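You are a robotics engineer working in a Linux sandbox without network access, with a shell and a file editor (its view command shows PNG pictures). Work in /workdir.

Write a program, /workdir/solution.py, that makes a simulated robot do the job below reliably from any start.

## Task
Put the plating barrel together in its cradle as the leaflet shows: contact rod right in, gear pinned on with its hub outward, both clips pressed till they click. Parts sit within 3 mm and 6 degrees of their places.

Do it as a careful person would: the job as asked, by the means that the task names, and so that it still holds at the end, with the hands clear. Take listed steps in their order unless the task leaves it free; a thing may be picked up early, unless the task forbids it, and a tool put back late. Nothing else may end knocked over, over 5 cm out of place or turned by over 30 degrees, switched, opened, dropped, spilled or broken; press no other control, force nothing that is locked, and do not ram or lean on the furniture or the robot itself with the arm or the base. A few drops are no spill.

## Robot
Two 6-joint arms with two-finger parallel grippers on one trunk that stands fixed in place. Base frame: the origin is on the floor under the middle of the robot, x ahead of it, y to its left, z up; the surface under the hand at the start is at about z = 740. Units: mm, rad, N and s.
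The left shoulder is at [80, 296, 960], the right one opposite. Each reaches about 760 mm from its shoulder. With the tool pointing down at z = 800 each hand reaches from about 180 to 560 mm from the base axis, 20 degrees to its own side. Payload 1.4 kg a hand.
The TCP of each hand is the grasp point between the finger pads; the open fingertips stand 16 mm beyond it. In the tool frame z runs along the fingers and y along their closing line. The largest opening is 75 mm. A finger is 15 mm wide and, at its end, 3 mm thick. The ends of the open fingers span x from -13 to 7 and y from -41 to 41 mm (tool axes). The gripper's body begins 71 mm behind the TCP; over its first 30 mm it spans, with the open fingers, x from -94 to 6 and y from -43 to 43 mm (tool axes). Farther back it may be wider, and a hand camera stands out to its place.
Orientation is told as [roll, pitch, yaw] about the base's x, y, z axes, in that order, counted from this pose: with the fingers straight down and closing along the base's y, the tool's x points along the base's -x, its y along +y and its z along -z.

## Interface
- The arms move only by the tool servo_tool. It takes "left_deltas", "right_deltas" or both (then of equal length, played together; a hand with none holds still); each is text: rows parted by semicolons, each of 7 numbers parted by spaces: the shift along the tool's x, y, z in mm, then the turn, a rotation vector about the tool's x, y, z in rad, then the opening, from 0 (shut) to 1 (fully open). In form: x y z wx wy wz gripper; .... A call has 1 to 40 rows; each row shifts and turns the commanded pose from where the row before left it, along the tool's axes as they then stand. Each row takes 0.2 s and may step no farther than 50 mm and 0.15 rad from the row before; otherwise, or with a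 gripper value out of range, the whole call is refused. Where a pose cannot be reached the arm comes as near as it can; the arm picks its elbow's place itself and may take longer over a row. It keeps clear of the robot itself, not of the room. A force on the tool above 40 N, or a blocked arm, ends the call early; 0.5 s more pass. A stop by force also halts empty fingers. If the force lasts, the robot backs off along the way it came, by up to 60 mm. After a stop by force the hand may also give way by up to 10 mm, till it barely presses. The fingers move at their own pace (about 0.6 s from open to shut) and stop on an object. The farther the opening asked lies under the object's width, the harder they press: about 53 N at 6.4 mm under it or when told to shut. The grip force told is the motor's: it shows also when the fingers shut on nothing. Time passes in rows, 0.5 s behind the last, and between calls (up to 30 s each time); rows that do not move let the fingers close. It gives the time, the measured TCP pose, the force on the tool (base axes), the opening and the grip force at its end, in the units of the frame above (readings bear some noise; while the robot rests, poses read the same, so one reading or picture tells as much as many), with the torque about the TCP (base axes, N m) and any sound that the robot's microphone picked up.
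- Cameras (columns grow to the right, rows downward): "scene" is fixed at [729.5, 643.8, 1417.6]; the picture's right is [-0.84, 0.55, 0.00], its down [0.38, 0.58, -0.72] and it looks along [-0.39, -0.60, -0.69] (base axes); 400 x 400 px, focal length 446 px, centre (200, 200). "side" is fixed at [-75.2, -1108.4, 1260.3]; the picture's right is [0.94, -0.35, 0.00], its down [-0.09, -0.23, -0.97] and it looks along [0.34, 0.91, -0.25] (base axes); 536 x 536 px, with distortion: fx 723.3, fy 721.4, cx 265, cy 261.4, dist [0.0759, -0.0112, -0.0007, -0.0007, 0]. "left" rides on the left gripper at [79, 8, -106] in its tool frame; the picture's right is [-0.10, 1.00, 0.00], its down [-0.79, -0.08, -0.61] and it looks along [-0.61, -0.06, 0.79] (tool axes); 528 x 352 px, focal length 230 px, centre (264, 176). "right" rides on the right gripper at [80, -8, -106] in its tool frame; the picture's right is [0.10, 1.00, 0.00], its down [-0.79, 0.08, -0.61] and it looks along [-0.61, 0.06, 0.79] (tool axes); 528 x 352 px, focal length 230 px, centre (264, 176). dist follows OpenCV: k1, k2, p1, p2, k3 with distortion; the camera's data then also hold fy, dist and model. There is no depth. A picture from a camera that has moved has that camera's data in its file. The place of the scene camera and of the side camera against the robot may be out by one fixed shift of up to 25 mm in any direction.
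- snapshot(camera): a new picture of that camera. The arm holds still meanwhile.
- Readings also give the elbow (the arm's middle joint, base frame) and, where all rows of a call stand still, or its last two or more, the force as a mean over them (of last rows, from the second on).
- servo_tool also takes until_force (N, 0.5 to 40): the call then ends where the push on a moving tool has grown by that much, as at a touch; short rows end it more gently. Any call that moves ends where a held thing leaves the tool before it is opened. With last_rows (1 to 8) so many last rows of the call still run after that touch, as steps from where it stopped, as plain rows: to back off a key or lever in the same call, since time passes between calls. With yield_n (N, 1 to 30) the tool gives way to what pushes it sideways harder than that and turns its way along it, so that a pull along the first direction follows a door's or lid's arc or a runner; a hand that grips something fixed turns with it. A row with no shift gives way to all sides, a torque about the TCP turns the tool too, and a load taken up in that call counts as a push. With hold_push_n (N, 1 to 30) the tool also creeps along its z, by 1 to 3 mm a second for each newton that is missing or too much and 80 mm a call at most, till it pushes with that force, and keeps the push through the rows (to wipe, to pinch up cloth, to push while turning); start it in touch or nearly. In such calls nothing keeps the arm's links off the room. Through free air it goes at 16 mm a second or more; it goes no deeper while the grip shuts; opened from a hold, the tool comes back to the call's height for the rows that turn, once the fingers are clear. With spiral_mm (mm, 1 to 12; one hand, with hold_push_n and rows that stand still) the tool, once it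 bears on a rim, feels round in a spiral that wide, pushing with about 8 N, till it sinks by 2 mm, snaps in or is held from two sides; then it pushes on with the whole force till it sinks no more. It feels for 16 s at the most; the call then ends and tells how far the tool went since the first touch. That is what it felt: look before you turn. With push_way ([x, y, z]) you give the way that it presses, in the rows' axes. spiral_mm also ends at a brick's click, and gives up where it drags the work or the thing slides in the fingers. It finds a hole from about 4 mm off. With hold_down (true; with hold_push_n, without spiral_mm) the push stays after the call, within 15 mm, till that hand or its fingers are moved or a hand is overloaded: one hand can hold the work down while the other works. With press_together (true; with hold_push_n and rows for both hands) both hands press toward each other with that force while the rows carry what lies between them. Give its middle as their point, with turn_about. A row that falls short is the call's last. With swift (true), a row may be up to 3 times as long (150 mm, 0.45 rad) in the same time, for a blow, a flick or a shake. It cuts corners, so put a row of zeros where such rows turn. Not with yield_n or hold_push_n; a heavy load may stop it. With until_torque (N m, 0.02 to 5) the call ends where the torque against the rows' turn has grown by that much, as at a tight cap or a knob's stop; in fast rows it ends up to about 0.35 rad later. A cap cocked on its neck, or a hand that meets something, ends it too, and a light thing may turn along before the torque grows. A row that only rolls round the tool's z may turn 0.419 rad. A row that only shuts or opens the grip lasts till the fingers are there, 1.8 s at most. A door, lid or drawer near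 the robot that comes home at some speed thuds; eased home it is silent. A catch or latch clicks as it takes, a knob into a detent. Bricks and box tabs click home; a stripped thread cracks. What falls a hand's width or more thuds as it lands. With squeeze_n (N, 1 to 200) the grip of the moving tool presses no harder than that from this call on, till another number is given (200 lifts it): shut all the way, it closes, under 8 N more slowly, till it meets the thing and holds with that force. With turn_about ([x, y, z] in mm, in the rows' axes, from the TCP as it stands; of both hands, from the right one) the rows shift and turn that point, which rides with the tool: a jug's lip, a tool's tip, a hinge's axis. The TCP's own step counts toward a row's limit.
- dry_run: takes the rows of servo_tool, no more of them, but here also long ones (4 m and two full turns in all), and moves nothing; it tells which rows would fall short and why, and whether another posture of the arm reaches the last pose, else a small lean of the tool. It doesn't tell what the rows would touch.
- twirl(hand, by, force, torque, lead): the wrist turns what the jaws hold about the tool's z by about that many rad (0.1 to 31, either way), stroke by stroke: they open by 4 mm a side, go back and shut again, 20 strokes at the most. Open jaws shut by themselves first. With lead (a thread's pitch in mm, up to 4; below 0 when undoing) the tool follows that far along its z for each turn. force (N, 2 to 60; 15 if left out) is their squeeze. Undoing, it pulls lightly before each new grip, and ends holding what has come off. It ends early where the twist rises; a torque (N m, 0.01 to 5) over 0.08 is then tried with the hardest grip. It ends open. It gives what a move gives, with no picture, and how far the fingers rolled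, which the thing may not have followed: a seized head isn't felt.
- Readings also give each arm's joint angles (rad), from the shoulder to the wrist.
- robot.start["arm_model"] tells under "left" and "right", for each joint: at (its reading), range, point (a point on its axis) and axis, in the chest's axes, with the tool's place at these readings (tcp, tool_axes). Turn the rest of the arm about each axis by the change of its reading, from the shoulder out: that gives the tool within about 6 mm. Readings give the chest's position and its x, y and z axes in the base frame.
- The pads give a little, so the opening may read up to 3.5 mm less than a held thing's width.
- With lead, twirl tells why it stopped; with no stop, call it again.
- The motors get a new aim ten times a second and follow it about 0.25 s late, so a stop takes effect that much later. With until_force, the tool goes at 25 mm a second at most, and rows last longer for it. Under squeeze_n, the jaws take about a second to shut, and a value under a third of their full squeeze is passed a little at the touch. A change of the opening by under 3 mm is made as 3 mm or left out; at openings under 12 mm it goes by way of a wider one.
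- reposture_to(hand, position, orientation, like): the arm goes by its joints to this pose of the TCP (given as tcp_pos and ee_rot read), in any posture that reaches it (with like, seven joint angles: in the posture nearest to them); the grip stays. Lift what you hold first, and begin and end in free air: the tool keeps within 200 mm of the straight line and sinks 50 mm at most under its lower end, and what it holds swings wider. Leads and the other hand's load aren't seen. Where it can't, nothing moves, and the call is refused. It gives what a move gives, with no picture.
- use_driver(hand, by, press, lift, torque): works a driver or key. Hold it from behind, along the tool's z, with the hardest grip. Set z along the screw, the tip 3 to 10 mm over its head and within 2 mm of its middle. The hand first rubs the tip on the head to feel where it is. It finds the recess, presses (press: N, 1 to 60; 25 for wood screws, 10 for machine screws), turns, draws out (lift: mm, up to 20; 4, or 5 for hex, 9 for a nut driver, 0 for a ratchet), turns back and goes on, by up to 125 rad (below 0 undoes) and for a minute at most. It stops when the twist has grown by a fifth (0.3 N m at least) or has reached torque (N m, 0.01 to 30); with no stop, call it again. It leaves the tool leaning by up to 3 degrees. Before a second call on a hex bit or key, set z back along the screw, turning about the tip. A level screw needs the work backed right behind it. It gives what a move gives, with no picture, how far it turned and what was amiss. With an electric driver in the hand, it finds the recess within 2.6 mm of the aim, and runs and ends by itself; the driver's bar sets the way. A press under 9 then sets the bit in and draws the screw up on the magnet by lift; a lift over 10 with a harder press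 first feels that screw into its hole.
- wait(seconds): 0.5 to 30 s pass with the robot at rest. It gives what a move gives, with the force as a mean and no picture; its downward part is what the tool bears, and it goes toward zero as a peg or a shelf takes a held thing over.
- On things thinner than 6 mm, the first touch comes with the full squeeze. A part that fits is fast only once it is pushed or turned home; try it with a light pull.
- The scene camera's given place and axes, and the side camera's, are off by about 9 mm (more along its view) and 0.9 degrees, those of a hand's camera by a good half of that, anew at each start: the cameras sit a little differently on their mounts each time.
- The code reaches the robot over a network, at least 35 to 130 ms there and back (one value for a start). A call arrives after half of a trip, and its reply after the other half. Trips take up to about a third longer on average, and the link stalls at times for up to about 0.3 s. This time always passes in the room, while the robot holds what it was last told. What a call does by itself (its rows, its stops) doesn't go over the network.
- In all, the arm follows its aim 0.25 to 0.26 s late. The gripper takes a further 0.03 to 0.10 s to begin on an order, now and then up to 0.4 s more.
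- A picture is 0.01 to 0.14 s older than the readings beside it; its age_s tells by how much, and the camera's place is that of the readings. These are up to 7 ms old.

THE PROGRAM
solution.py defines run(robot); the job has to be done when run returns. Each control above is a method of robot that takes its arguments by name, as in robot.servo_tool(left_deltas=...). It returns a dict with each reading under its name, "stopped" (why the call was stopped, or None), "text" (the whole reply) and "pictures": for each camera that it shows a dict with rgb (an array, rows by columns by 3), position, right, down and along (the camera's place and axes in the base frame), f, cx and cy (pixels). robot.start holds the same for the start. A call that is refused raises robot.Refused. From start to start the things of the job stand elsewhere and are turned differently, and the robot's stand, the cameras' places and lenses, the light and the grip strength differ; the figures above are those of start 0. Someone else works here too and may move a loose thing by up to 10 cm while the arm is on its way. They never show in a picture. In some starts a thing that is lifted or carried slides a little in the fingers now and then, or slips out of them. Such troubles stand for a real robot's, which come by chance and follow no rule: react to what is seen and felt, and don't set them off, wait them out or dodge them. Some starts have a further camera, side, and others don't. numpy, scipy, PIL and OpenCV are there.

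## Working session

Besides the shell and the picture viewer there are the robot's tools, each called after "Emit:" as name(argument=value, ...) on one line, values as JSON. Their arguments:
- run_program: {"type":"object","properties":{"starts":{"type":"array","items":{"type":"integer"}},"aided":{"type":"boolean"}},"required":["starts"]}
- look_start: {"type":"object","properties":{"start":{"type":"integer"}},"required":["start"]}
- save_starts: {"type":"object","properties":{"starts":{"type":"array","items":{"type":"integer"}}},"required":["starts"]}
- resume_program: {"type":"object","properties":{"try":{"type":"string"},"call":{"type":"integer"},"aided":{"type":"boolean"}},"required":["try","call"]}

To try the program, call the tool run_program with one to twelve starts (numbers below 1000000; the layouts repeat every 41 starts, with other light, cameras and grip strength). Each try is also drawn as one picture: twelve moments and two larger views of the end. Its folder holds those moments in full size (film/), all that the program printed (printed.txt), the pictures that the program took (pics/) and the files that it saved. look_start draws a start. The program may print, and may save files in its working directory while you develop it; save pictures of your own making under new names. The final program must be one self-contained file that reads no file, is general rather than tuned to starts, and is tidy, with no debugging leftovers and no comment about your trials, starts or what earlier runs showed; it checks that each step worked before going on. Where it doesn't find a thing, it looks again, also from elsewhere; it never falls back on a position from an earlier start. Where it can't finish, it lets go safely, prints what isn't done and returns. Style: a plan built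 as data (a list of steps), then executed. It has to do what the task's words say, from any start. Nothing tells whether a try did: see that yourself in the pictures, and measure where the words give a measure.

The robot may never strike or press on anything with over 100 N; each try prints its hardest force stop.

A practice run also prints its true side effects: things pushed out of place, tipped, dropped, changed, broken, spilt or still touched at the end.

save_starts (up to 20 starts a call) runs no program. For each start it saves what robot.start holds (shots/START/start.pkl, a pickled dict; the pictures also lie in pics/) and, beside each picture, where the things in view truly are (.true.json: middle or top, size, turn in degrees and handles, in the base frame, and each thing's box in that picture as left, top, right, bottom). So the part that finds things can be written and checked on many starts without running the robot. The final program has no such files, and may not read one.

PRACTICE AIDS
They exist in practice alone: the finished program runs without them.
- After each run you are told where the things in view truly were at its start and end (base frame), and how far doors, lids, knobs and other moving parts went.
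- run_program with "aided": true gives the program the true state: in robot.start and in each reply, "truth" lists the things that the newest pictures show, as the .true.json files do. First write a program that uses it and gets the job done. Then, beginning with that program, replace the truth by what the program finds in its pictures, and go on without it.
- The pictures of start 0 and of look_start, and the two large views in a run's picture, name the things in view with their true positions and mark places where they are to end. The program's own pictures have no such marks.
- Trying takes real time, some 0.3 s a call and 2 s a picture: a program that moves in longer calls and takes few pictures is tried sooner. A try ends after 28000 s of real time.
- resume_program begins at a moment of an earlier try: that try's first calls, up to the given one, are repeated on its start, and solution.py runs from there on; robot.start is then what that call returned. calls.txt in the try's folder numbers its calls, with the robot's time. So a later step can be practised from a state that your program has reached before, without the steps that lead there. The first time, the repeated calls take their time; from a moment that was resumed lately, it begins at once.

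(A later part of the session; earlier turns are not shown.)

```bash
cd /workdir; cat src/d_things.py src/e_motion.py
```

```text
# ---------------------------------------------------------------- the parts and the plan

TABLE = 740.0
LIFT = 42.0
DRUM, LEAFLET = drum_shape(), leaflet_shape()
JIG = blocks(((84, 116), (-216, -184), (-68, -41)), ((-74, 74), (-13, 13), (-68, -60)))  # pin stand, cradle's lugs
PAD_SPOTS = ((-2, 4), (-1, 8), (2, 11), (-3, 11), (3, 13.5), (-3, 13.5), (4.5, 14.3), (6, 15.5))


@dataclass(eq=False)
class Pinch:
    """A way to take a part between the pads, told in the part's frame."""

    point: tuple
    closing: np.ndarray
    way: np.ndarray        # where the fingers point when the hand is upright
    width: float
    leans: tuple = (12,)   # the best leans of the hand toward its camera's side, in degrees
    cost: float = 0.0
    short: float = 0.0     # how far before the seat the fingers have to let go; infinite if it won't do for seating


class Kind:
    """A kind of part.

    paint: for each tint, the solids that show it; it is sought by the first. turns: the turns that leave it as it is.
    rests: how it can lie on the table, the usual way first. holder: what it stands in when it rests that way.
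    twins: moves after which it looks much the same, but isn't.
    tip: the point that enters first. heel: (point, opening) where fingertips can push it home.
    plain: whether the camera of the hand that holds it shows well enough how it stands to the drum.
    """

    def __init__(self, name, shape, paint, turns, rests, pinches, tip, heel, holder=None, twins=(), plain=True):
        self.name, self.shape, self.tints, self.turns, self.rests = name, shape, list(paint), turns, rests
        self.tip, self.heel, self.holder, self.twins, self.plain = np.array(tip, float), heel, holder, twins, plain
        draw = np.random.default_rng(0).dirichlet
        inside = [draw([0.6 / len(hull) ** 0.5] * len(hull), 300) @ hull for hull in shape.hulls]
        self.size = np.ptp(np.vstack(shape.hulls), axis=0).max()
        self.middle = (np.vstack(shape.hulls).min(0) + np.vstack(shape.hulls).max(0)) / 2
        marks = [spread_out(np.vstack([0.85 * inside[k] + 0.15 * shape.hulls[k].mean(0) for k in solids]), 30 // len(paint))
                 for solids in paint.values()]
        self.marks, self.anchor = np.vstack(marks), marks[0].mean(0)
        self.balls = np.c_[spread_out(np.vstack(shape.hulls + inside), 40), np.full(40, 2.0)]
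        rows = []
        for pinch, sign, lean, (x, z) in itertools.product(pinches, (1, -1), range(-84, 85, 6), PAD_SPOTS):
            upright = frame(np.c_[np.cross(sign * pinch.closing, pinch.way), sign * pinch.closing, pinch.way], pinch.point)
            leaning = min(1.5, *(abs(lean - best) / 25 + 0.3 * rank for rank, best in enumerate(pinch.leans)))
            rows.append((upright @ spin(1, -lean * DEG) @ shift(-x, 0, -z), pinch.width, pinch.short,
                         pinch.cost + leaning + z / 10 + abs(x - lean / 12) / 30 + max(0, z - 13.5) / 2))
        grips, widths, shorts, costs = map(np.array, zip(*rows))
        near, free = [(shape, HERE, 0)] + [(holder, HERE, 2)] * bool(holder), np.zeros(len(grips), bool)
        openings = widths + np.where(np.isinf(shorts), 5.5, 1.5)
        for opening in set(openings):
            balls, some = hand_balls(opening), openings == opening
            balls = np.vstack([balls] + [balls[balls[:, 2] > 0] - [0, 0, back, 0] for back in (2, 4)])
            free[some] = clearance(put(grips[some], balls[:, :3]), balls[:, 3], near, 1.0) > 0.1
        self.grips, self.widths, self.shorts, self.costs = grips[free], widths[free], shorts[free], costs[free]


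def turns_about(axis, n):
    return spin(axis, np.arange(n) * 2 * np.pi / n)


BAFFLE = Kind(
    "baffle", baffle_shape(), {"blue": [0]}, turns_about(2, 2),
    rests=[shift(0, 0, 45.5), shift(0, 0, 2) @ spin(0, 90 * DEG)],
    pinches=[Pinch((0, 0, 33), EY, -EZ, 3.5), Pinch((0, 0, 33), EY, -EZ, 3.5, (36,), cost=0.6, short=16),
             Pinch((0, 0, 35), EX, -EZ, 41, cost=0.9, short=24)],
    tip=(0, 0, -40.4), heel=((0, 0, 40.4), 0), plain=False,
    holder=blocks(((-27, 27), (3, 16), (-45.5, -17)), ((-27, 27), (-16, -3), (-45.5, -17))))
ROD = Kind(
    "contact rod", rod_shape(), {"yellow": [0], "grey": [2]}, turns_about(1, 4),
    rests=[shift(0, 0, 15), shift(0, 0, 9) @ spin(0, 3 * DEG)],
    pinches=[Pinch((0, 16, 1.5), EX, -EZ, 18, (30,))] + [
        Pinch((0, -20, 0), roll[:3, 0], -roll[:3, 2], 6, (24,), cost=0.8, short=42)
        for roll in spin(1, np.array([-36, -26, -14, 14, 26, 36]) * DEG)],
    tip=(0, -137, 0), heel=((0, 30, 0), 0), plain=False,
    holder=blocks(((-13, 13), (-113, 27), (-15, -9)), ((-13, 13), (-96, -86), (-9, -3))))
GEAR = Kind(
    "gear", gear_shape(), {"yellow": [0, 1]}, turns_about(2, 4),
    rests=[HERE, shift(0, 0, 18) @ spin(0, np.pi)],
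    pinches=[Pinch((0, 0, 14), turn[:3, 0], -EZ, 26, (40, -33)) for turn in turns_about(2, 24)[:12]],
    tip=(0, 0, 0), heel=((0, 0, 18), 16), twins=turns_about(2, 28)[1:7])
PIN = Kind(
    "pin", pin_shape(), {"green": [0]}, turns_about(2, 24),
    rests=[shift(0, 0, 6.4) @ spin(1, 90 * DEG)],
    pinches=[Pinch((0, 0, 11), EY, EX, 13, (33,)), Pinch((0, 0, -1.6), EZ, EX, 41.3, cost=0.5, short=np.inf)] + [
        Pinch((0, 0, z), spin(0, sign * skew * DEG)[:3, 1], EX, width, cost=cost, short=np.inf) for sign in (1, -1)
        for z, skew, width, cost in ((10, 20, 19, 0.6), (10, 40, 23, 0.9), (-1, 68, 42, 1.2), (-13, 14, 5, 1), (-16.5, 34, 7, 1.2))],
    tip=(0, 0, -22.3), heel=((0, 0, 19), 0), twins=[about((0, 0, 9.5), spin(0, np.pi))])
DOOR = Kind(
    "door", door_shape(), {"cream": [0], "red": [3, 4, 5, 6]}, turns_about(2, 2),
    rests=[shift(0, 0, 6), shift(0, 0, 16.5) @ spin(1, 140 * DEG)],
    pinches=[Pinch((0, 0, 13), EX, -EZ, 12), Pinch((0, 0, 13), EY, -EZ, 32, cost=0.4)] + [
        Pinch((0, y, 2), EX, -EZ, 50, cost=0.8, short=np.inf) for y in (-48, 48)],
    tip=(0, 0, -6), heel=((0, 0, 20), 0), plain=False)
CLIP = Kind(
    "clip", clip_shape(), {"red": [0, 1, 2, 3]}, turns_about(2, 2),
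    rests=[shift(0, 0, 13.4), shift(0, 0, 7) @ spin(0, 90 * DEG), shift(0, 0, 17.5) @ spin(0, np.pi)],
    pinches=[Pinch((0, 0, 11), EX, -EZ, 16), Pinch((0, 0, 16.5), EY, -EZ, 14, cost=0.6)],
    tip=(0, 0, -13.4), heel=((0, 0, 17.5), 0))
KINDS = (GEAR, BAFFLE, DOOR, ROD, PIN, CLIP)


@dataclass(eq=False)
class Step:
    """One part to be put in. Seat and way are told in the drum's frame, depths back from the seat."""

    name: str
    kind: Kind
    seat: np.ndarray
    way: np.ndarray
    entry: float           # the depth at which the tip meets the mouth
    plays: tuple           # how far apart the tries lie, along x and across it, in feeling for the mouth and behind it
    force: float           # the push that it gets at the seat
    view: tuple = None     # from where its depth is seen best, to either side
    throat: float = 5.0    # how far behind the mouth it is surely guided
    slotted: bool = False  # it runs in a narrow slot, and could also go down beside it
    ajar: tuple = ()       # moves from the seat to where it may come to rest beside it
    clicks: bool = False   # it is home when it is heard to click


PLAN = [
    Step("baffle into its slot", BAFFLE, shift(0, 0, 3.5), -EZ, 88.9, ((1.5, 0), (1.4, 2.4)), 4, (0, 0.6, 0.8),
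         throat=18, slotted=True),
    Step("contact rod right in", ROD, shift(0, 96, 0), -EY, 136, ((2.8, 2.8),) * 2, 9, (0.6, 0.1, 0.8)),
    Step("gear onto the shaft, hub outward", GEAR, shift(0, -85, 0) @ spin(0, 90 * DEG), EY, 34, ((1.4, 1.4),) * 2, 7,
         (0.5, 0.35, 0.8)),
    Step("pin through the shaft", PIN, shift(0, -111.5, 6), -EZ, 22.3, ((2.4, 2.4),) * 2, 4, (0.65, 0.45, 0.6)),
    Step("door onto the collar", DOOR, shift(0, 0, 52), -EZ, 6, ((1.5, 1.5),) * 2, 5, (0.75, 0.2, 0.6),
         ajar=[turn @ twist(move) @ turn for turn in DOOR.turns for move in (
             (0, 4, 3, 0.044, 0, 0), (0, 7, 3, 0.044, 0, 0), (3.5, 0, 3, 0, -0.13, 0), (3.5, 4, 6, 0, 0, 0), (3.5, -4, 6, 0, 0, 0))]),
    Step("clip at the gear's end", CLIP, shift(0, -45, 57), -EZ, 12.4, ((1.6, 0), (0, 1.4)), 23, clicks=True),
    Step("clip at the rod's end", CLIP, shift(0, 45, 57), -EZ, 12.4, ((1.6, 0), (0, 1.4)), 23, clicks=True),
]


@dataclass(eq=False)
class Thing:
    """One part in the room, as it was last seen."""

    kind: Kind
    pose: np.ndarray = None
    trust: float = 0.0
    state: str = "loose"   # or "held", or "placed"
    sight: object = None
    moved: bool = False
    upset: bool = False    # it may no longer rest in the usual way
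    detours: int = 0
    shunned: np.ndarray = 0.0    # counts against the grips that have been tried on it
    lift: float = LIFT     # the height from which it is approached, and to which it is lifted

    @property
    def middle(self):
        return put(self.pose, self.kind.middle)


# ---------------------------------------------------------------- moving

class Trouble(Exception):
    """A move or a step did not come off."""


class NoWay(Trouble):
    """A move was not begun."""


TROUBLES = (Trouble, ValueError, IndexError)    # the last two arise where a search leaves nothing to choose from


def ease(n):
    """Fractions of a way, for n rows that start and end softly."""
    t = np.arange(1, n + 1) / n
    return t * t * (3 - 2 * t)


def thread(stations, fractions):
    """Postures along a way of straight pieces in joint space."""
    stations = np.array(stations)
    lengths = np.linalg.norm(np.diff(stations, axis=0) * [3, 3, 2.5, 1.5, 1.3, 1], axis=1) + 1e-9
    ends = np.r_[0, np.cumsum(lengths)]
    return np.stack([np.interp(fractions * ends[-1], ends, column) for column in stations.T], -1)


class Mover:
    """Moves the arms between the obstacles that are known."""

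    def __init__(self, robot):
        self.robot = robot
        self.arms = {hand: Arm(hand, robot.start) for hand in HANDS}
        self.random = np.random.default_rng(0)
        self.things = [Thing(step.kind) for step in PLAN]
        self.fixtures = {"robot": (blocks(((-70, 175), (-440, 440), (790, 850)), ((-110, 10), (-60, 60), (790, 1700))), HERE)}
        self.clicked = False

    def other(self, arm):
        return self.arms["right" if arm.hand == "left" else "left"]

    def obstacles(self, but=()):
        fixed = [(shape, pose, 0) for name, (shape, pose) in self.fixtures.items() if name not in but]
        return fixed + [(thing.kind.shape, thing.pose, 3 * (thing.state == "loose")) for thing in self.things
                        if thing.pose is not None and thing.state != "held" and thing not in but]

    def room(self, arm, postures, width, load=None, but=(), alone=False, daring=0):
        """How far the arm stays from everything. Only the fingers and their load may come down to the table.

        daring is how much of the margin that is built into the arm's balls may be given up.
        """
        middles, radii = arm.balls(postures, width, load)
        least = clearance(middles, radii - np.minimum(daring, 0.6 * radii), self.obstacles(but))
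        if "table" not in but:
            least = np.minimum(least, (middles[..., 2] - radii - TABLE - 8 * (radii > 6.5)).min(-1))
        if not alone:
            other = self.other(arm)
            centres, sizes = other.balls(other.posture, other.opening, other.load)
            for k in np.flatnonzero((sizes > 15) | (np.arange(len(sizes)) % 9 == 0)):
                distance = np.linalg.norm(middles - centres[k], axis=-1) - radii
                least = np.minimum(least, distance.min(-1) - max(sizes[k], 20))
        return least

    def send(self, arm, poses):
        """Command these poses of the tool, one a row."""
        for first in range(0, len(poses), 40):
            some = poses[first:first + 40]
            rows = np.c_[untwist(inv(np.concatenate([[arm.told], some[:-1]])) @ some), np.full(len(some), arm.opening / 75)]
            text = ";".join(" ".join(f"{value:.6f}" for value in row) for row in rows)
            try:
                reply = self.robot.servo_tool(**{arm.hand + "_deltas": text})
            except self.robot.Refused as refusal:
                raise Trouble(f"the {arm.hand} arm refused a move ({refusal})") from refusal
            for each in self.arms.values():
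                each.read(reply)
            arm.told = some[-1]
            self.clicked |= any(word in str(reply.get("heard")) for word in ("snap", "click"))
            if reply["stopped"] or "out of reach" in reply["text"]:
                arm.forget_command()
                raise Trouble(f"the {arm.hand} arm stopped short ({reply['stopped'] or 'out of reach'})")
            if arm.thing and arm.width < min(5, arm.gripped / 2):
                arm.forget_command()
                raise Trouble(f"the {arm.thing.kind.name} slipped out of the fingers")

    def follow(self, arm, postures, rest=2):
        poses = shift(arm.trim[:3]) @ chain(arm.base, postures)[-1] @ twist(arm.trim * [0, 0, 0, 1, 1, 1])
        before = np.concatenate([[arm.told], poses[:-1]])
        far, turn = gap(before, poses)
        pieces = np.ceil(np.maximum(far / 44, turn / 0.135) + 1e-9).astype(int)
        self.send(arm, np.concatenate([*map(between, before, poses, pieces)] + [poses[-1:]] * rest))
        arm.aimed = postures[-1]

    def glide(self, arm, tool, pace=10.0, rest=1):
        """Take the tool straight to a pose, by about pace mm a row."""
        start = arm.frames(arm.aimed)[-1]
        far, turn = gap(start, tool)
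        way = start @ twist(np.outer(ease(2 + int(max(far, turn * 250) / pace)), untwist(inv(start) @ tool)))
        postures, reach = arm.reach(way)
        if reach[-1] < 0.012 or reach.min() < 0:
            raise Trouble(f"the {arm.hand} arm cannot reach there")
        self.follow(arm, postures, rest)

    def miss(self, arm, tool, point, free=np.zeros(3), give=np.inf):
        """What the readings miss of a pose at a point of the tool, but for so much give along a free direction."""
        miss = put(tool, point) - put(arm.tool(), point)
        return miss - free * np.clip(miss @ free, -give, give)

    def correct(self, arm, tool, point, miss, slack=0.0):
        """Trim the command by a miss at a point of the tool; the first millimetres of slack are left as they are."""
        now = arm.tool()
        miss = unit(miss) * max(0, np.linalg.norm(miss) - slack)
        turn = untwist(inv(now) @ tool)[3:] * (0 if slack else 0.4)
        limits = np.array([9, 9, 9, 0.04, 0.04, 0.04])
        arm.trim = np.clip(arm.trim + np.r_[0.7 * miss - now[:3, :3] @ np.cross(turn, point), turn], -limits, limits)

    def aim(self, arm, tool, point, tries, *free):
        """Glide to a pose and work off the joints' lag."""
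        self.glide(arm, tool)
        for _ in range(tries):
            miss = self.miss(arm, tool, point, *free)
            if np.linalg.norm(miss) < 0.75:
                break
            self.correct(arm, tool, point, miss)
            self.glide(arm, tool, rest=0)

    def route(self, arm, goal, margin):
        """A way to a posture that keeps the margin wherever its two ends allow."""
        def room(postures):
            return self.room(arm, postures, max(arm.opening, arm.width), arm.load)

        ends = np.array([arm.posture, goal])
        tools = arm.frames(ends)[-1]
        at_ends = np.minimum(room(ends), margin) - 2
        lifted = []
        for end, tool in zip(ends, tools):
            postures, reach = arm.reach(shift(0, 0, np.arange(0, 200, 30)) @ tool)
            lifted.append([end] + [p for p, r in zip(postures[1:], reach[1:]) if r > 0.05])
        for attempt in range(400):
            if attempt < 7:
                via = [some[min(attempt, len(some) - 1)] for some in lifted]
            else:
                first, last = (some[self.random.integers(len(some))] for some in lifted)
                high = [p + self.random.normal(size=6) * min(0.5, 0.004 * attempt) for p in (first, last)]
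                for posture, tuck in zip(high, self.random.uniform(0, min(1, attempt / 60), 2)):
                    posture[1:4] += tuck * (np.array([-0.2, 0.0, -0.8]) - posture[1:4])
                via = [first, *np.clip(high, LOW + 0.08, HIGH - 0.08), last]
            way = [ends[0], *via, goal]
            postures = thread(way, np.linspace(0, 1, 70))
            distance, turn = gap(arm.frames(postures)[-1][:, None], tools)
            allowed = (at_ends + 0.12 * np.maximum(distance, 100 * turn)).min(1).clip(max=margin)
            allowed = np.minimum(allowed, allowed * (1 if attempt < 200 else 0.6))
            if (postures[:, 2] > -1.25).all() and (room(postures) >= allowed - 0.5).all():
                return way
        raise NoWay(f"no free way for the {arm.hand} arm")

    def travel(self, arm, goal, margin=22.0):
        way = self.route(arm, goal, margin)
        poses = chain(arm.base, thread(way, np.linspace(0, 1, 41)))[-1]
        far, turn = gap(poses[:-1], poses[1:])
        arm.trim = np.zeros(6)
        self.follow(arm, thread(way, ease(3 + int(np.maximum(far / 32, turn / 0.11).sum()))))
        far, turn = gap(arm.told, chain(arm.base, arm.posture)[-1])
        if far > 14 or turn > 0.09:
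            arm.forget_command()
            self.follow(arm, goal[None])

    def park(self, arm):
        if np.abs(arm.posture - arm.park).max() > 0.1:
            self.travel(arm, arm.park)

    def grip(self, arm, opening):
        arm.opening = float(np.clip(opening, 0, 75))
        self.send(arm, np.array([arm.told] * 2))
```

```bash
cd /workdir; cat src/h_plan.py src/i_handle.py
```

```text
# ---------------------------------------------------------------- choosing hands and grips

@dataclass(eq=False)
class Choice:
    merit: float
    arm: Arm
    grip: int             # the number of one of the part's grips
    goal: np.ndarray      # the part's pose: in the drum's frame for a seat, in the room's for the table


class Planner(Looker):
    HOVER = 26.0    # the distance from the mouth to which parts are carried
    OVERRUN = 4.0   # the room that fingers need beyond the seat, lest they bear the push for a click themselves
    SPARE = 11.0    # by so much the fingers are opened wider than a part

    def fitness(self, arm, ways, widths, but, close, daring=0):
        """How well the arm can go through each row of tool poses; minus infinity where it cannot."""
        if len(ways) > 1500:
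            halves = zip(np.array_split(ways, 2), np.array_split(widths, 2))
            return np.concatenate([self.fitness(arm, *half, but, close, daring) for half in halves])
        postures, reach = arm.reach(ways)
        reach, merits = reach.min(1), np.full(len(ways), -np.inf)
        good = (reach > 0.07) & (np.abs(np.diff(postures, axis=1)).max((1, 2)) < 0.7) & (postures[..., 2].min(1) > -1.2)
        for width in np.unique(widths[good]):
            some = np.flatnonzero(good & (widths == width))
            some = some[self.room(arm, postures[some], width, but=but, alone=True, daring=daring).min(1) > 0.3]
            wide = self.room(arm, postures[some], width, but=(*but, *close), alone=True).min(1)
            merits[some] = 0.6 + 0.45 * np.log(np.minimum(1, reach[some] / 0.3)) + 0.1 * np.minimum(wide, 10) + 0.25 * np.minimum(wide, 0)
        return merits

    def on_the_table(self, arm, thing, tools, widths):
        """The fitness of tool poses for taking the thing up, or for setting it down."""
        ways = shift(0, 0, np.array([0, 15, thing.lift])) @ tools[:, None]
        return self.fitness(arm, ways, widths + self.SPARE, [thing], ["table", thing.kind.name + " holder"], 3)

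    def at_the_seat(self, arm, thing, step):
        """For each grip the best fitness for putting the part in, and the seat's turn that gives it."""
        kind = thing.kind
        seats = step.seat @ kind.turns
        usable = np.flatnonzero(np.isfinite(kind.shorts))
        depths = np.linspace(kind.shorts[usable] - self.OVERRUN * step.clicks, step.entry + self.HOVER, 3).T
        ways = self.drum @ shift(-depths[..., None] * step.way) @ (seats[:, None] @ kind.grips[usable])[:, :, None]
        ways = ways.reshape(-1, 3, 4, 4)
        close = ["drum"] + [other for other in self.things if other.state == "placed"]
        merits = np.full((len(seats), len(kind.grips)), -np.inf)
        merits[:, usable] = self.fitness(arm, ways, np.tile(kind.widths[usable] + 7, len(seats)), [thing], close).reshape(len(seats), -1)
        return merits.max(0), seats[merits.argmax(0)]

    def choose(self, thing, step):
        """The best hand and grip to put the thing in; else to set it down where one will do. True for the former."""
        kind = thing.kind
        options = [(arm, self.on_the_table(arm, thing, thing.pose @ kind.grips, kind.widths) - kind.costs - thing.shunned,
                    *self.at_the_seat(arm, thing, step)) for arm in self.arms.values()]
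        choices = []
        for arm, taking, placing, seats in options:
            merits = taking + placing + self.random.normal(0, 0.02, len(taking))
            k = merits.argmax()
            choices.append(Choice(merits[k], arm, k, seats[k]))
        direct = max(choices, key=lambda choice: choice.merit)
        if direct.merit > 0.3:
            return direct, True
        detour = self.detour(thing, options)
        if detour.merit > direct.merit + 0.8 and (thing.detours < 2 or direct.merit == -np.inf):
            return detour, False
        return direct, True

    def free_places(self, thing, rest, count):
        """Poses on the table, in front of the drum or beside it, well away from other things."""
        draw = self.random.uniform
        poses = (self.drum @ shift(draw(-140, 100, 3000), draw(-300, 280, 3000), -68) @ spin(2, draw(-np.pi, np.pi, 3000))
                 @ shift(-put(rest, thing.kind.middle) * [1, 1, 0]) @ rest)
        balls = put(poses, thing.kind.balls[:, :3])
        inside = put(inv(self.drum), balls.reshape(-1, 3)).reshape(balls.shape)
        free = clearance(balls, 2.0, self.obstacles([thing])) > 18
        return poses[free & (inside[..., 0].min(1) > -155) & (inside[..., 1].max(1) < 295)][:count]

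    def detour(self, thing, options):
        """A way to set the thing down elsewhere, so that it can be taken anew and put in."""
        kind, best = thing.kind, Choice(-np.inf, None, 0, None)

        def few(merits, rest, count):
            balls = hand_balls(30)
            lowest = (put(rest @ kind.grips, balls[:, :3])[..., 2] - balls[:, 3]).min(1)
            merits = np.where(lowest > 0.3, merits, -np.inf) + self.random.normal(0, 0.25, len(merits))
            return [k for k in np.argsort(-merits)[:count] if merits[k] > -np.inf]

        def best_for(arm, poses, grips, merits):
            pose, grip = combos(np.arange(len(poses)), np.array(grips, int))
            table = self.on_the_table(arm, thing, poses[pose] @ kind.grips[grip], kind.widths[grip]) + merits[grip]
            table = table.reshape(len(poses), -1)
            return table.max(1), np.array(grips)[table.argmax(1)]

        for rest in kind.rests[bool(kind.holder):]:
            poses = self.free_places(thing, rest, 200)
            again = np.full(len(poses), -np.inf)
            for arm, _, placing, _ in options:
                grips = few(placing - kind.costs, rest, 24)
                if grips and len(poses):
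                    again = np.maximum(again, best_for(arm, poses, grips, placing - kind.costs)[0])
            poses, again = poses[again > -np.inf], again[again > -np.inf]
            for arm, taking, _, _ in options:
                grips = few(taking, rest, 24)
                if grips and len(poses):
                    merits, grips = best_for(arm, poses, grips, taking)
                    merits = np.minimum(merits, again) + 0.2 * again
                    k = merits.argmax()
                    if merits[k] > best.merit:
                        best = Choice(merits[k], arm, grips[k], poses[k])
        return best


# ---------------------------------------------------------------- taking parts up and setting them down

class Handler(Planner):
    PADS = np.array([0.0, 0.0, 10.0])

    def back_out(self, arm):
        """Leave a tight place by the straight way that was noted on going in."""
        way_out, arm.way_out = arm.way_out, None
        if way_out is not None:
            way = between(arm.frames(arm.aimed)[-1], way_out, 12)
            for tool in way[arm.reach(way)[1] > 0.02][-1:]:
                self.glide(arm, tool)

    def relax(self, arm):
        """Stop pressing on anything."""
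        arm.trim = np.zeros(6)
        self.follow(arm, np.array([arm.posture]), rest=1)

    def lower(self, arm, tool, heights):
        """Come down to a pose by way of these heights; gives how far above it the hand was held up."""
        self.aim(arm, shift(0, 0, heights[0]) @ tool, self.PADS, 2)
        for height in heights[1:]:
            goal = shift(0, 0, height) @ tool
            self.glide(arm, goal, rest=0)
            lag = -self.miss(arm, goal, self.PADS)[2]
            if lag + 0.5 * arm.force[2] > 5.3:
                break
            self.correct(arm, goal, self.PADS, self.miss(arm, goal, self.PADS, EZ))
        return height + lag

    def confirm(self, arm, thing):
        """Measure a part's pose once more, with the hand that is about to come down to it."""
        kind, sight = thing.kind, self.snap(arm)
        covers = sight.covers(self.in_the_way([thing]))
        mark, pose = sight.judge(kind, thing.pose, covers, 6)
        pose = sight.tell_apart(kind, pose, covers)
        far, turn = gap(pose, thing.pose)
        if mark < 0.2 or far > 8 or turn > 0.3:
            thing.trust *= 0.5
            self.scan(sight, [kind])
            raise Trouble(f"the {kind.name} is not where it was")
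        thing.pose = pose
        return pose

    def rake(self, thing):
        """Draw a part that no hand can take toward the open table with the shut fingertips, rising lest it jam."""
        draw, count, was, fingers = self.random.uniform, 40000, thing.pose, hand_balls(0)[len(PALM):]
        anchor, astray = put(was, thing.kind.anchor), self.random.normal(0, 0.5, count)
        headings = spin(2, astray)[:, :3, :3] @ unit((put(self.drum, (-60, -230, 0)) - anchor) * [1, 1, 0])
        backs, heights = draw(10, 10 + 0.5 * thing.kind.size, (count, 1)), draw(1.5, 7, count)
        turns = spin(2, draw(-1.2, 1.2, count)) @ spin(1, -draw(0.2, 1.05, count)) @ spin(2, draw(-2.1, 2.1, count)) @ DOWN
        starts = shift(anchor - backs * headings) @ turns @ shift(0, 0, -16)
        starts[:, 2, 3] += TABLE + heights - put(starts, fingers[:, :3])[..., 2].min(1)
        good = clearance(put(starts, fingers[:, :3]), fingers[:, 3], [(thing.kind.shape, was, 0)], 5.0) > 0
        ways = np.stack([shift(0, 0, LIFT) @ starts, starts, shift((backs + 25) * headings + 12 * EZ) @ starts], 1)[good]
        gains = (5 * np.cos(astray) - backs[:, 0] / 20 - heights / 4)[good]
        merits = [self.fitness(arm, ways, np.zeros(len(ways)), [thing], ["table"]) + gains for arm in self.arms.values()]
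        hand, k = np.unravel_index(np.argmax(merits), np.shape(merits))
        if merits[hand][k] > -np.inf:
            arm = self.arms[HANDS[hand]]
            self.take(arm)
            self.travel(arm, arm.reach(ways[k, 0])[0])
            arm.way_out, start, end = shift((self.confirm(arm, thing) - was)[:3, 3]) @ ways[k]
            self.grip(arm, 0)
            self.lower(arm, start, (20, 13, 7, 3, 0))
            arm.way_out, thing.pose = shift(0, 0, 30) @ end, shift(20 * headings[good][k]) @ thing.pose
            self.glide(arm, end, 3)
            self.back_out(arm)

    def take_up(self, thing, choice):
        arm, kind = choice.arm, thing.kind
        grip, width = kind.grips[choice.grip], kind.widths[choice.grip]
        above = arm.reach(shift(0, 0, LIFT) @ thing.pose @ grip)[0]
        self.take(arm)
        arm.opening = next((wide for wide in (75, 60, 45) if wide > width + self.SPARE
                            and self.room(arm, above[None], wide, but=[thing])[0] > 6), width + self.SPARE)
        self.travel(arm, above)
        pose = self.confirm(arm, thing)
        tool = shift(0, 0, -0.8) @ pose @ grip
        arm.opening, arm.way_out = width + self.SPARE, shift(0, 0, thing.lift) @ tool
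        far, turn = gap(kind.grips[:, None], kind.turns @ grip)
        thing.shunned = thing.shunned + (0.4 / (1 + (far / 4) ** 2 + (turn / 0.3) ** 2)).max(1)
        if self.lower(arm, tool, (20, 13, 7, 3, 0)) > 4.5:
            raise Trouble(f"the fingers met something above the {kind.name}")
        x, _, z = inv(grip)[:3, :3] @ inv(pose)[:3, :3] @ self.miss(arm, pose @ grip, self.PADS)
        self.grip(arm, 0)
        thing.moved = True
        if not (max(width - 4.5, 1.5) < arm.width < width + 2.5 or np.isinf(kind.shorts[choice.grip]) and 1.2 < arm.width < 53):
            self.grip(arm, max(width + self.SPARE, arm.width + 6))
            raise Trouble(f"the fingers missed the {kind.name}")
        thing.state, arm.thing, arm.held, arm.gripped = "held", thing, shift(x, 0, z) @ inv(grip), arm.width
        self.back_out(arm)
        thing.lift = LIFT

    def hold(self, arm, along, turn):
        """What is known of a part that may have slid and turned so far along the pads, in its own frame."""
        return turned(sure(along, 0.5, along, 0.012, turn, 0.012), shift(-self.PADS) @ arm.held)

    def fit_held(self, sight, arm, view, covers, prior, unsure=EXACT):
        """Fit a held part where it is thought to be, and where it may have slid. Gives mark, fit and the prior used.

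        unsure is what is known of the hand's own pose in this picture.
        """
        kind, tool = arm.thing.kind, view @ inv(arm.held)
        x, z, turn = combos(np.arange(-9, 9.1, 1.5), np.arange(-6, 12.1, 1.5), np.arange(-0.4, 0.41, 0.025))
        slides = tool @ shift(x, 0, z) @ about(self.PADS, spin(1, turn)) @ inv(tool)
        tries = [(view, prior)] + [(guess, chained(prior, self.hold(arm, 4, 0.15)))
                                   for guess in sight.picture.search(kind.shape, view, slides, covers)]
        fits = [Fit(kind.shape, sight.picture, covers, guess, view, chained(known, unsure), BLURS) for guess, known in tries]
        marks = np.array([sight.rate(kind, fit, covers) for fit in fits])
        best = np.argmax(np.r_[1.3 * marks[0] + 0.03, marks[1:]])
        return marks[best], fits[best], tries[best][1]

    def see_held(self, sight):
        """Bring the part's pose in the hand up to date; false if it is not seen, or not where it was."""
        arm, before = sight.arm, sight.arm.held
        mark, fit, _ = self.fit_held(sight, arm, inv(arm.mount) @ arm.held, sight.covers(self.in_the_way(), 0.0),
                                     self.hold(arm, 1.1, 0.015))
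        if mark > 0.2:
            arm.held = arm.mount @ fit.pose
        return mark > 0.2 and np.linalg.norm(put(arm.held, arm.thing.kind.tip) - put(before, arm.thing.kind.tip)) < 2.8

    def let_go(self, arm, state, trust):
        """Open the fingers as far as there is room, and back out; the part stays where it is."""
        thing = arm.thing
        self.relax(arm)
        opening = next((arm.width + spare for spare in (20, 15, 11)
                        if self.room(arm, arm.posture[None], arm.width + spare + 3, but=[thing, "table"])[0] > 0), arm.width + 7)
        thing.pose, thing.state, thing.trust, arm.thing = arm.tool() @ arm.held, state, trust, None
        self.grip(arm, opening)
        self.back_out(arm)

    def set_down(self, arm, pose):
        self.travel(arm, arm.reach(shift(0, 0, LIFT) @ pose @ inv(arm.held))[0])
        if arm.thing.kind.plain:
            self.see_held(self.snap(arm))
        tool = shift(0, 0, -1) @ pose @ inv(arm.held)
        arm.way_out = shift(0, 0, LIFT) @ tool
        for aside in (0, 2.2, -2.2):
            if self.lower(arm, tool @ shift(0, aside, 0), (37, 31, 25, 19, 13, 7, 3, 0)) < 12:
                break
        self.let_go(arm, "loose", 0.4)

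    def put_away(self, arm):
        """Set the held part down where it came from, or else on a free place that suits the hold, if need be tilted."""
        thing, kind = arm.thing, arm.thing.kind
        poses = np.concatenate([self.free_places(thing, rest, 400) for rest in kind.rests[bool(kind.holder):]])
        origin = self.fixtures.get(kind.name + " holder", (None, thing.pose))[1]
        poses = np.concatenate([[origin], poses @ kind.turns[self.random.integers(len(kind.turns), size=len(poses))]])
        tilts = np.r_[0, self.random.choice((0, 0, 0, -0.3, 0.3, -0.6, 0.6), len(poses) - 1)]
        poses = poses @ inv(arm.held) @ spin(1, tilts) @ arm.held
        poses[1:, 2, 3] += TABLE - put(poses[1:], np.vstack(kind.shape.hulls))[..., 2].min(1)
        merits = self.on_the_table(arm, thing, poses @ inv(arm.held), np.full(len(poses), arm.gripped)) - 4 * np.abs(tilts)
        if merits.max() == -np.inf:
            raise Trouble(f"there is no place to set the {kind.name} down")
        thing.detours += 1
        merits[0] += 1.5 - 0.6 * thing.detours if origin[2, 3] < TABLE + 50 else -1
        self.set_down(arm, poses[merits.argmax()])

    def recover(self):
        """After trouble: note what was lost, and bring the hands into free air."""
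        reply = self.robot.wait(seconds=0.8)
        for arm in self.arms.values():
            arm.read(reply)
            if arm.thing and arm.width < min(5, arm.gripped / 2):
                thing, arm.thing = arm.thing, None
                fallen = put(arm.tool() @ arm.held, thing.kind.middle)
                thing.pose, thing.state, thing.trust = shift(fallen[0], fallen[1], TABLE) @ thing.kind.rests[-1], "loose", 0.0
            try:
                self.back_out(arm)
            except Trouble as trouble:
                print(trouble)
```

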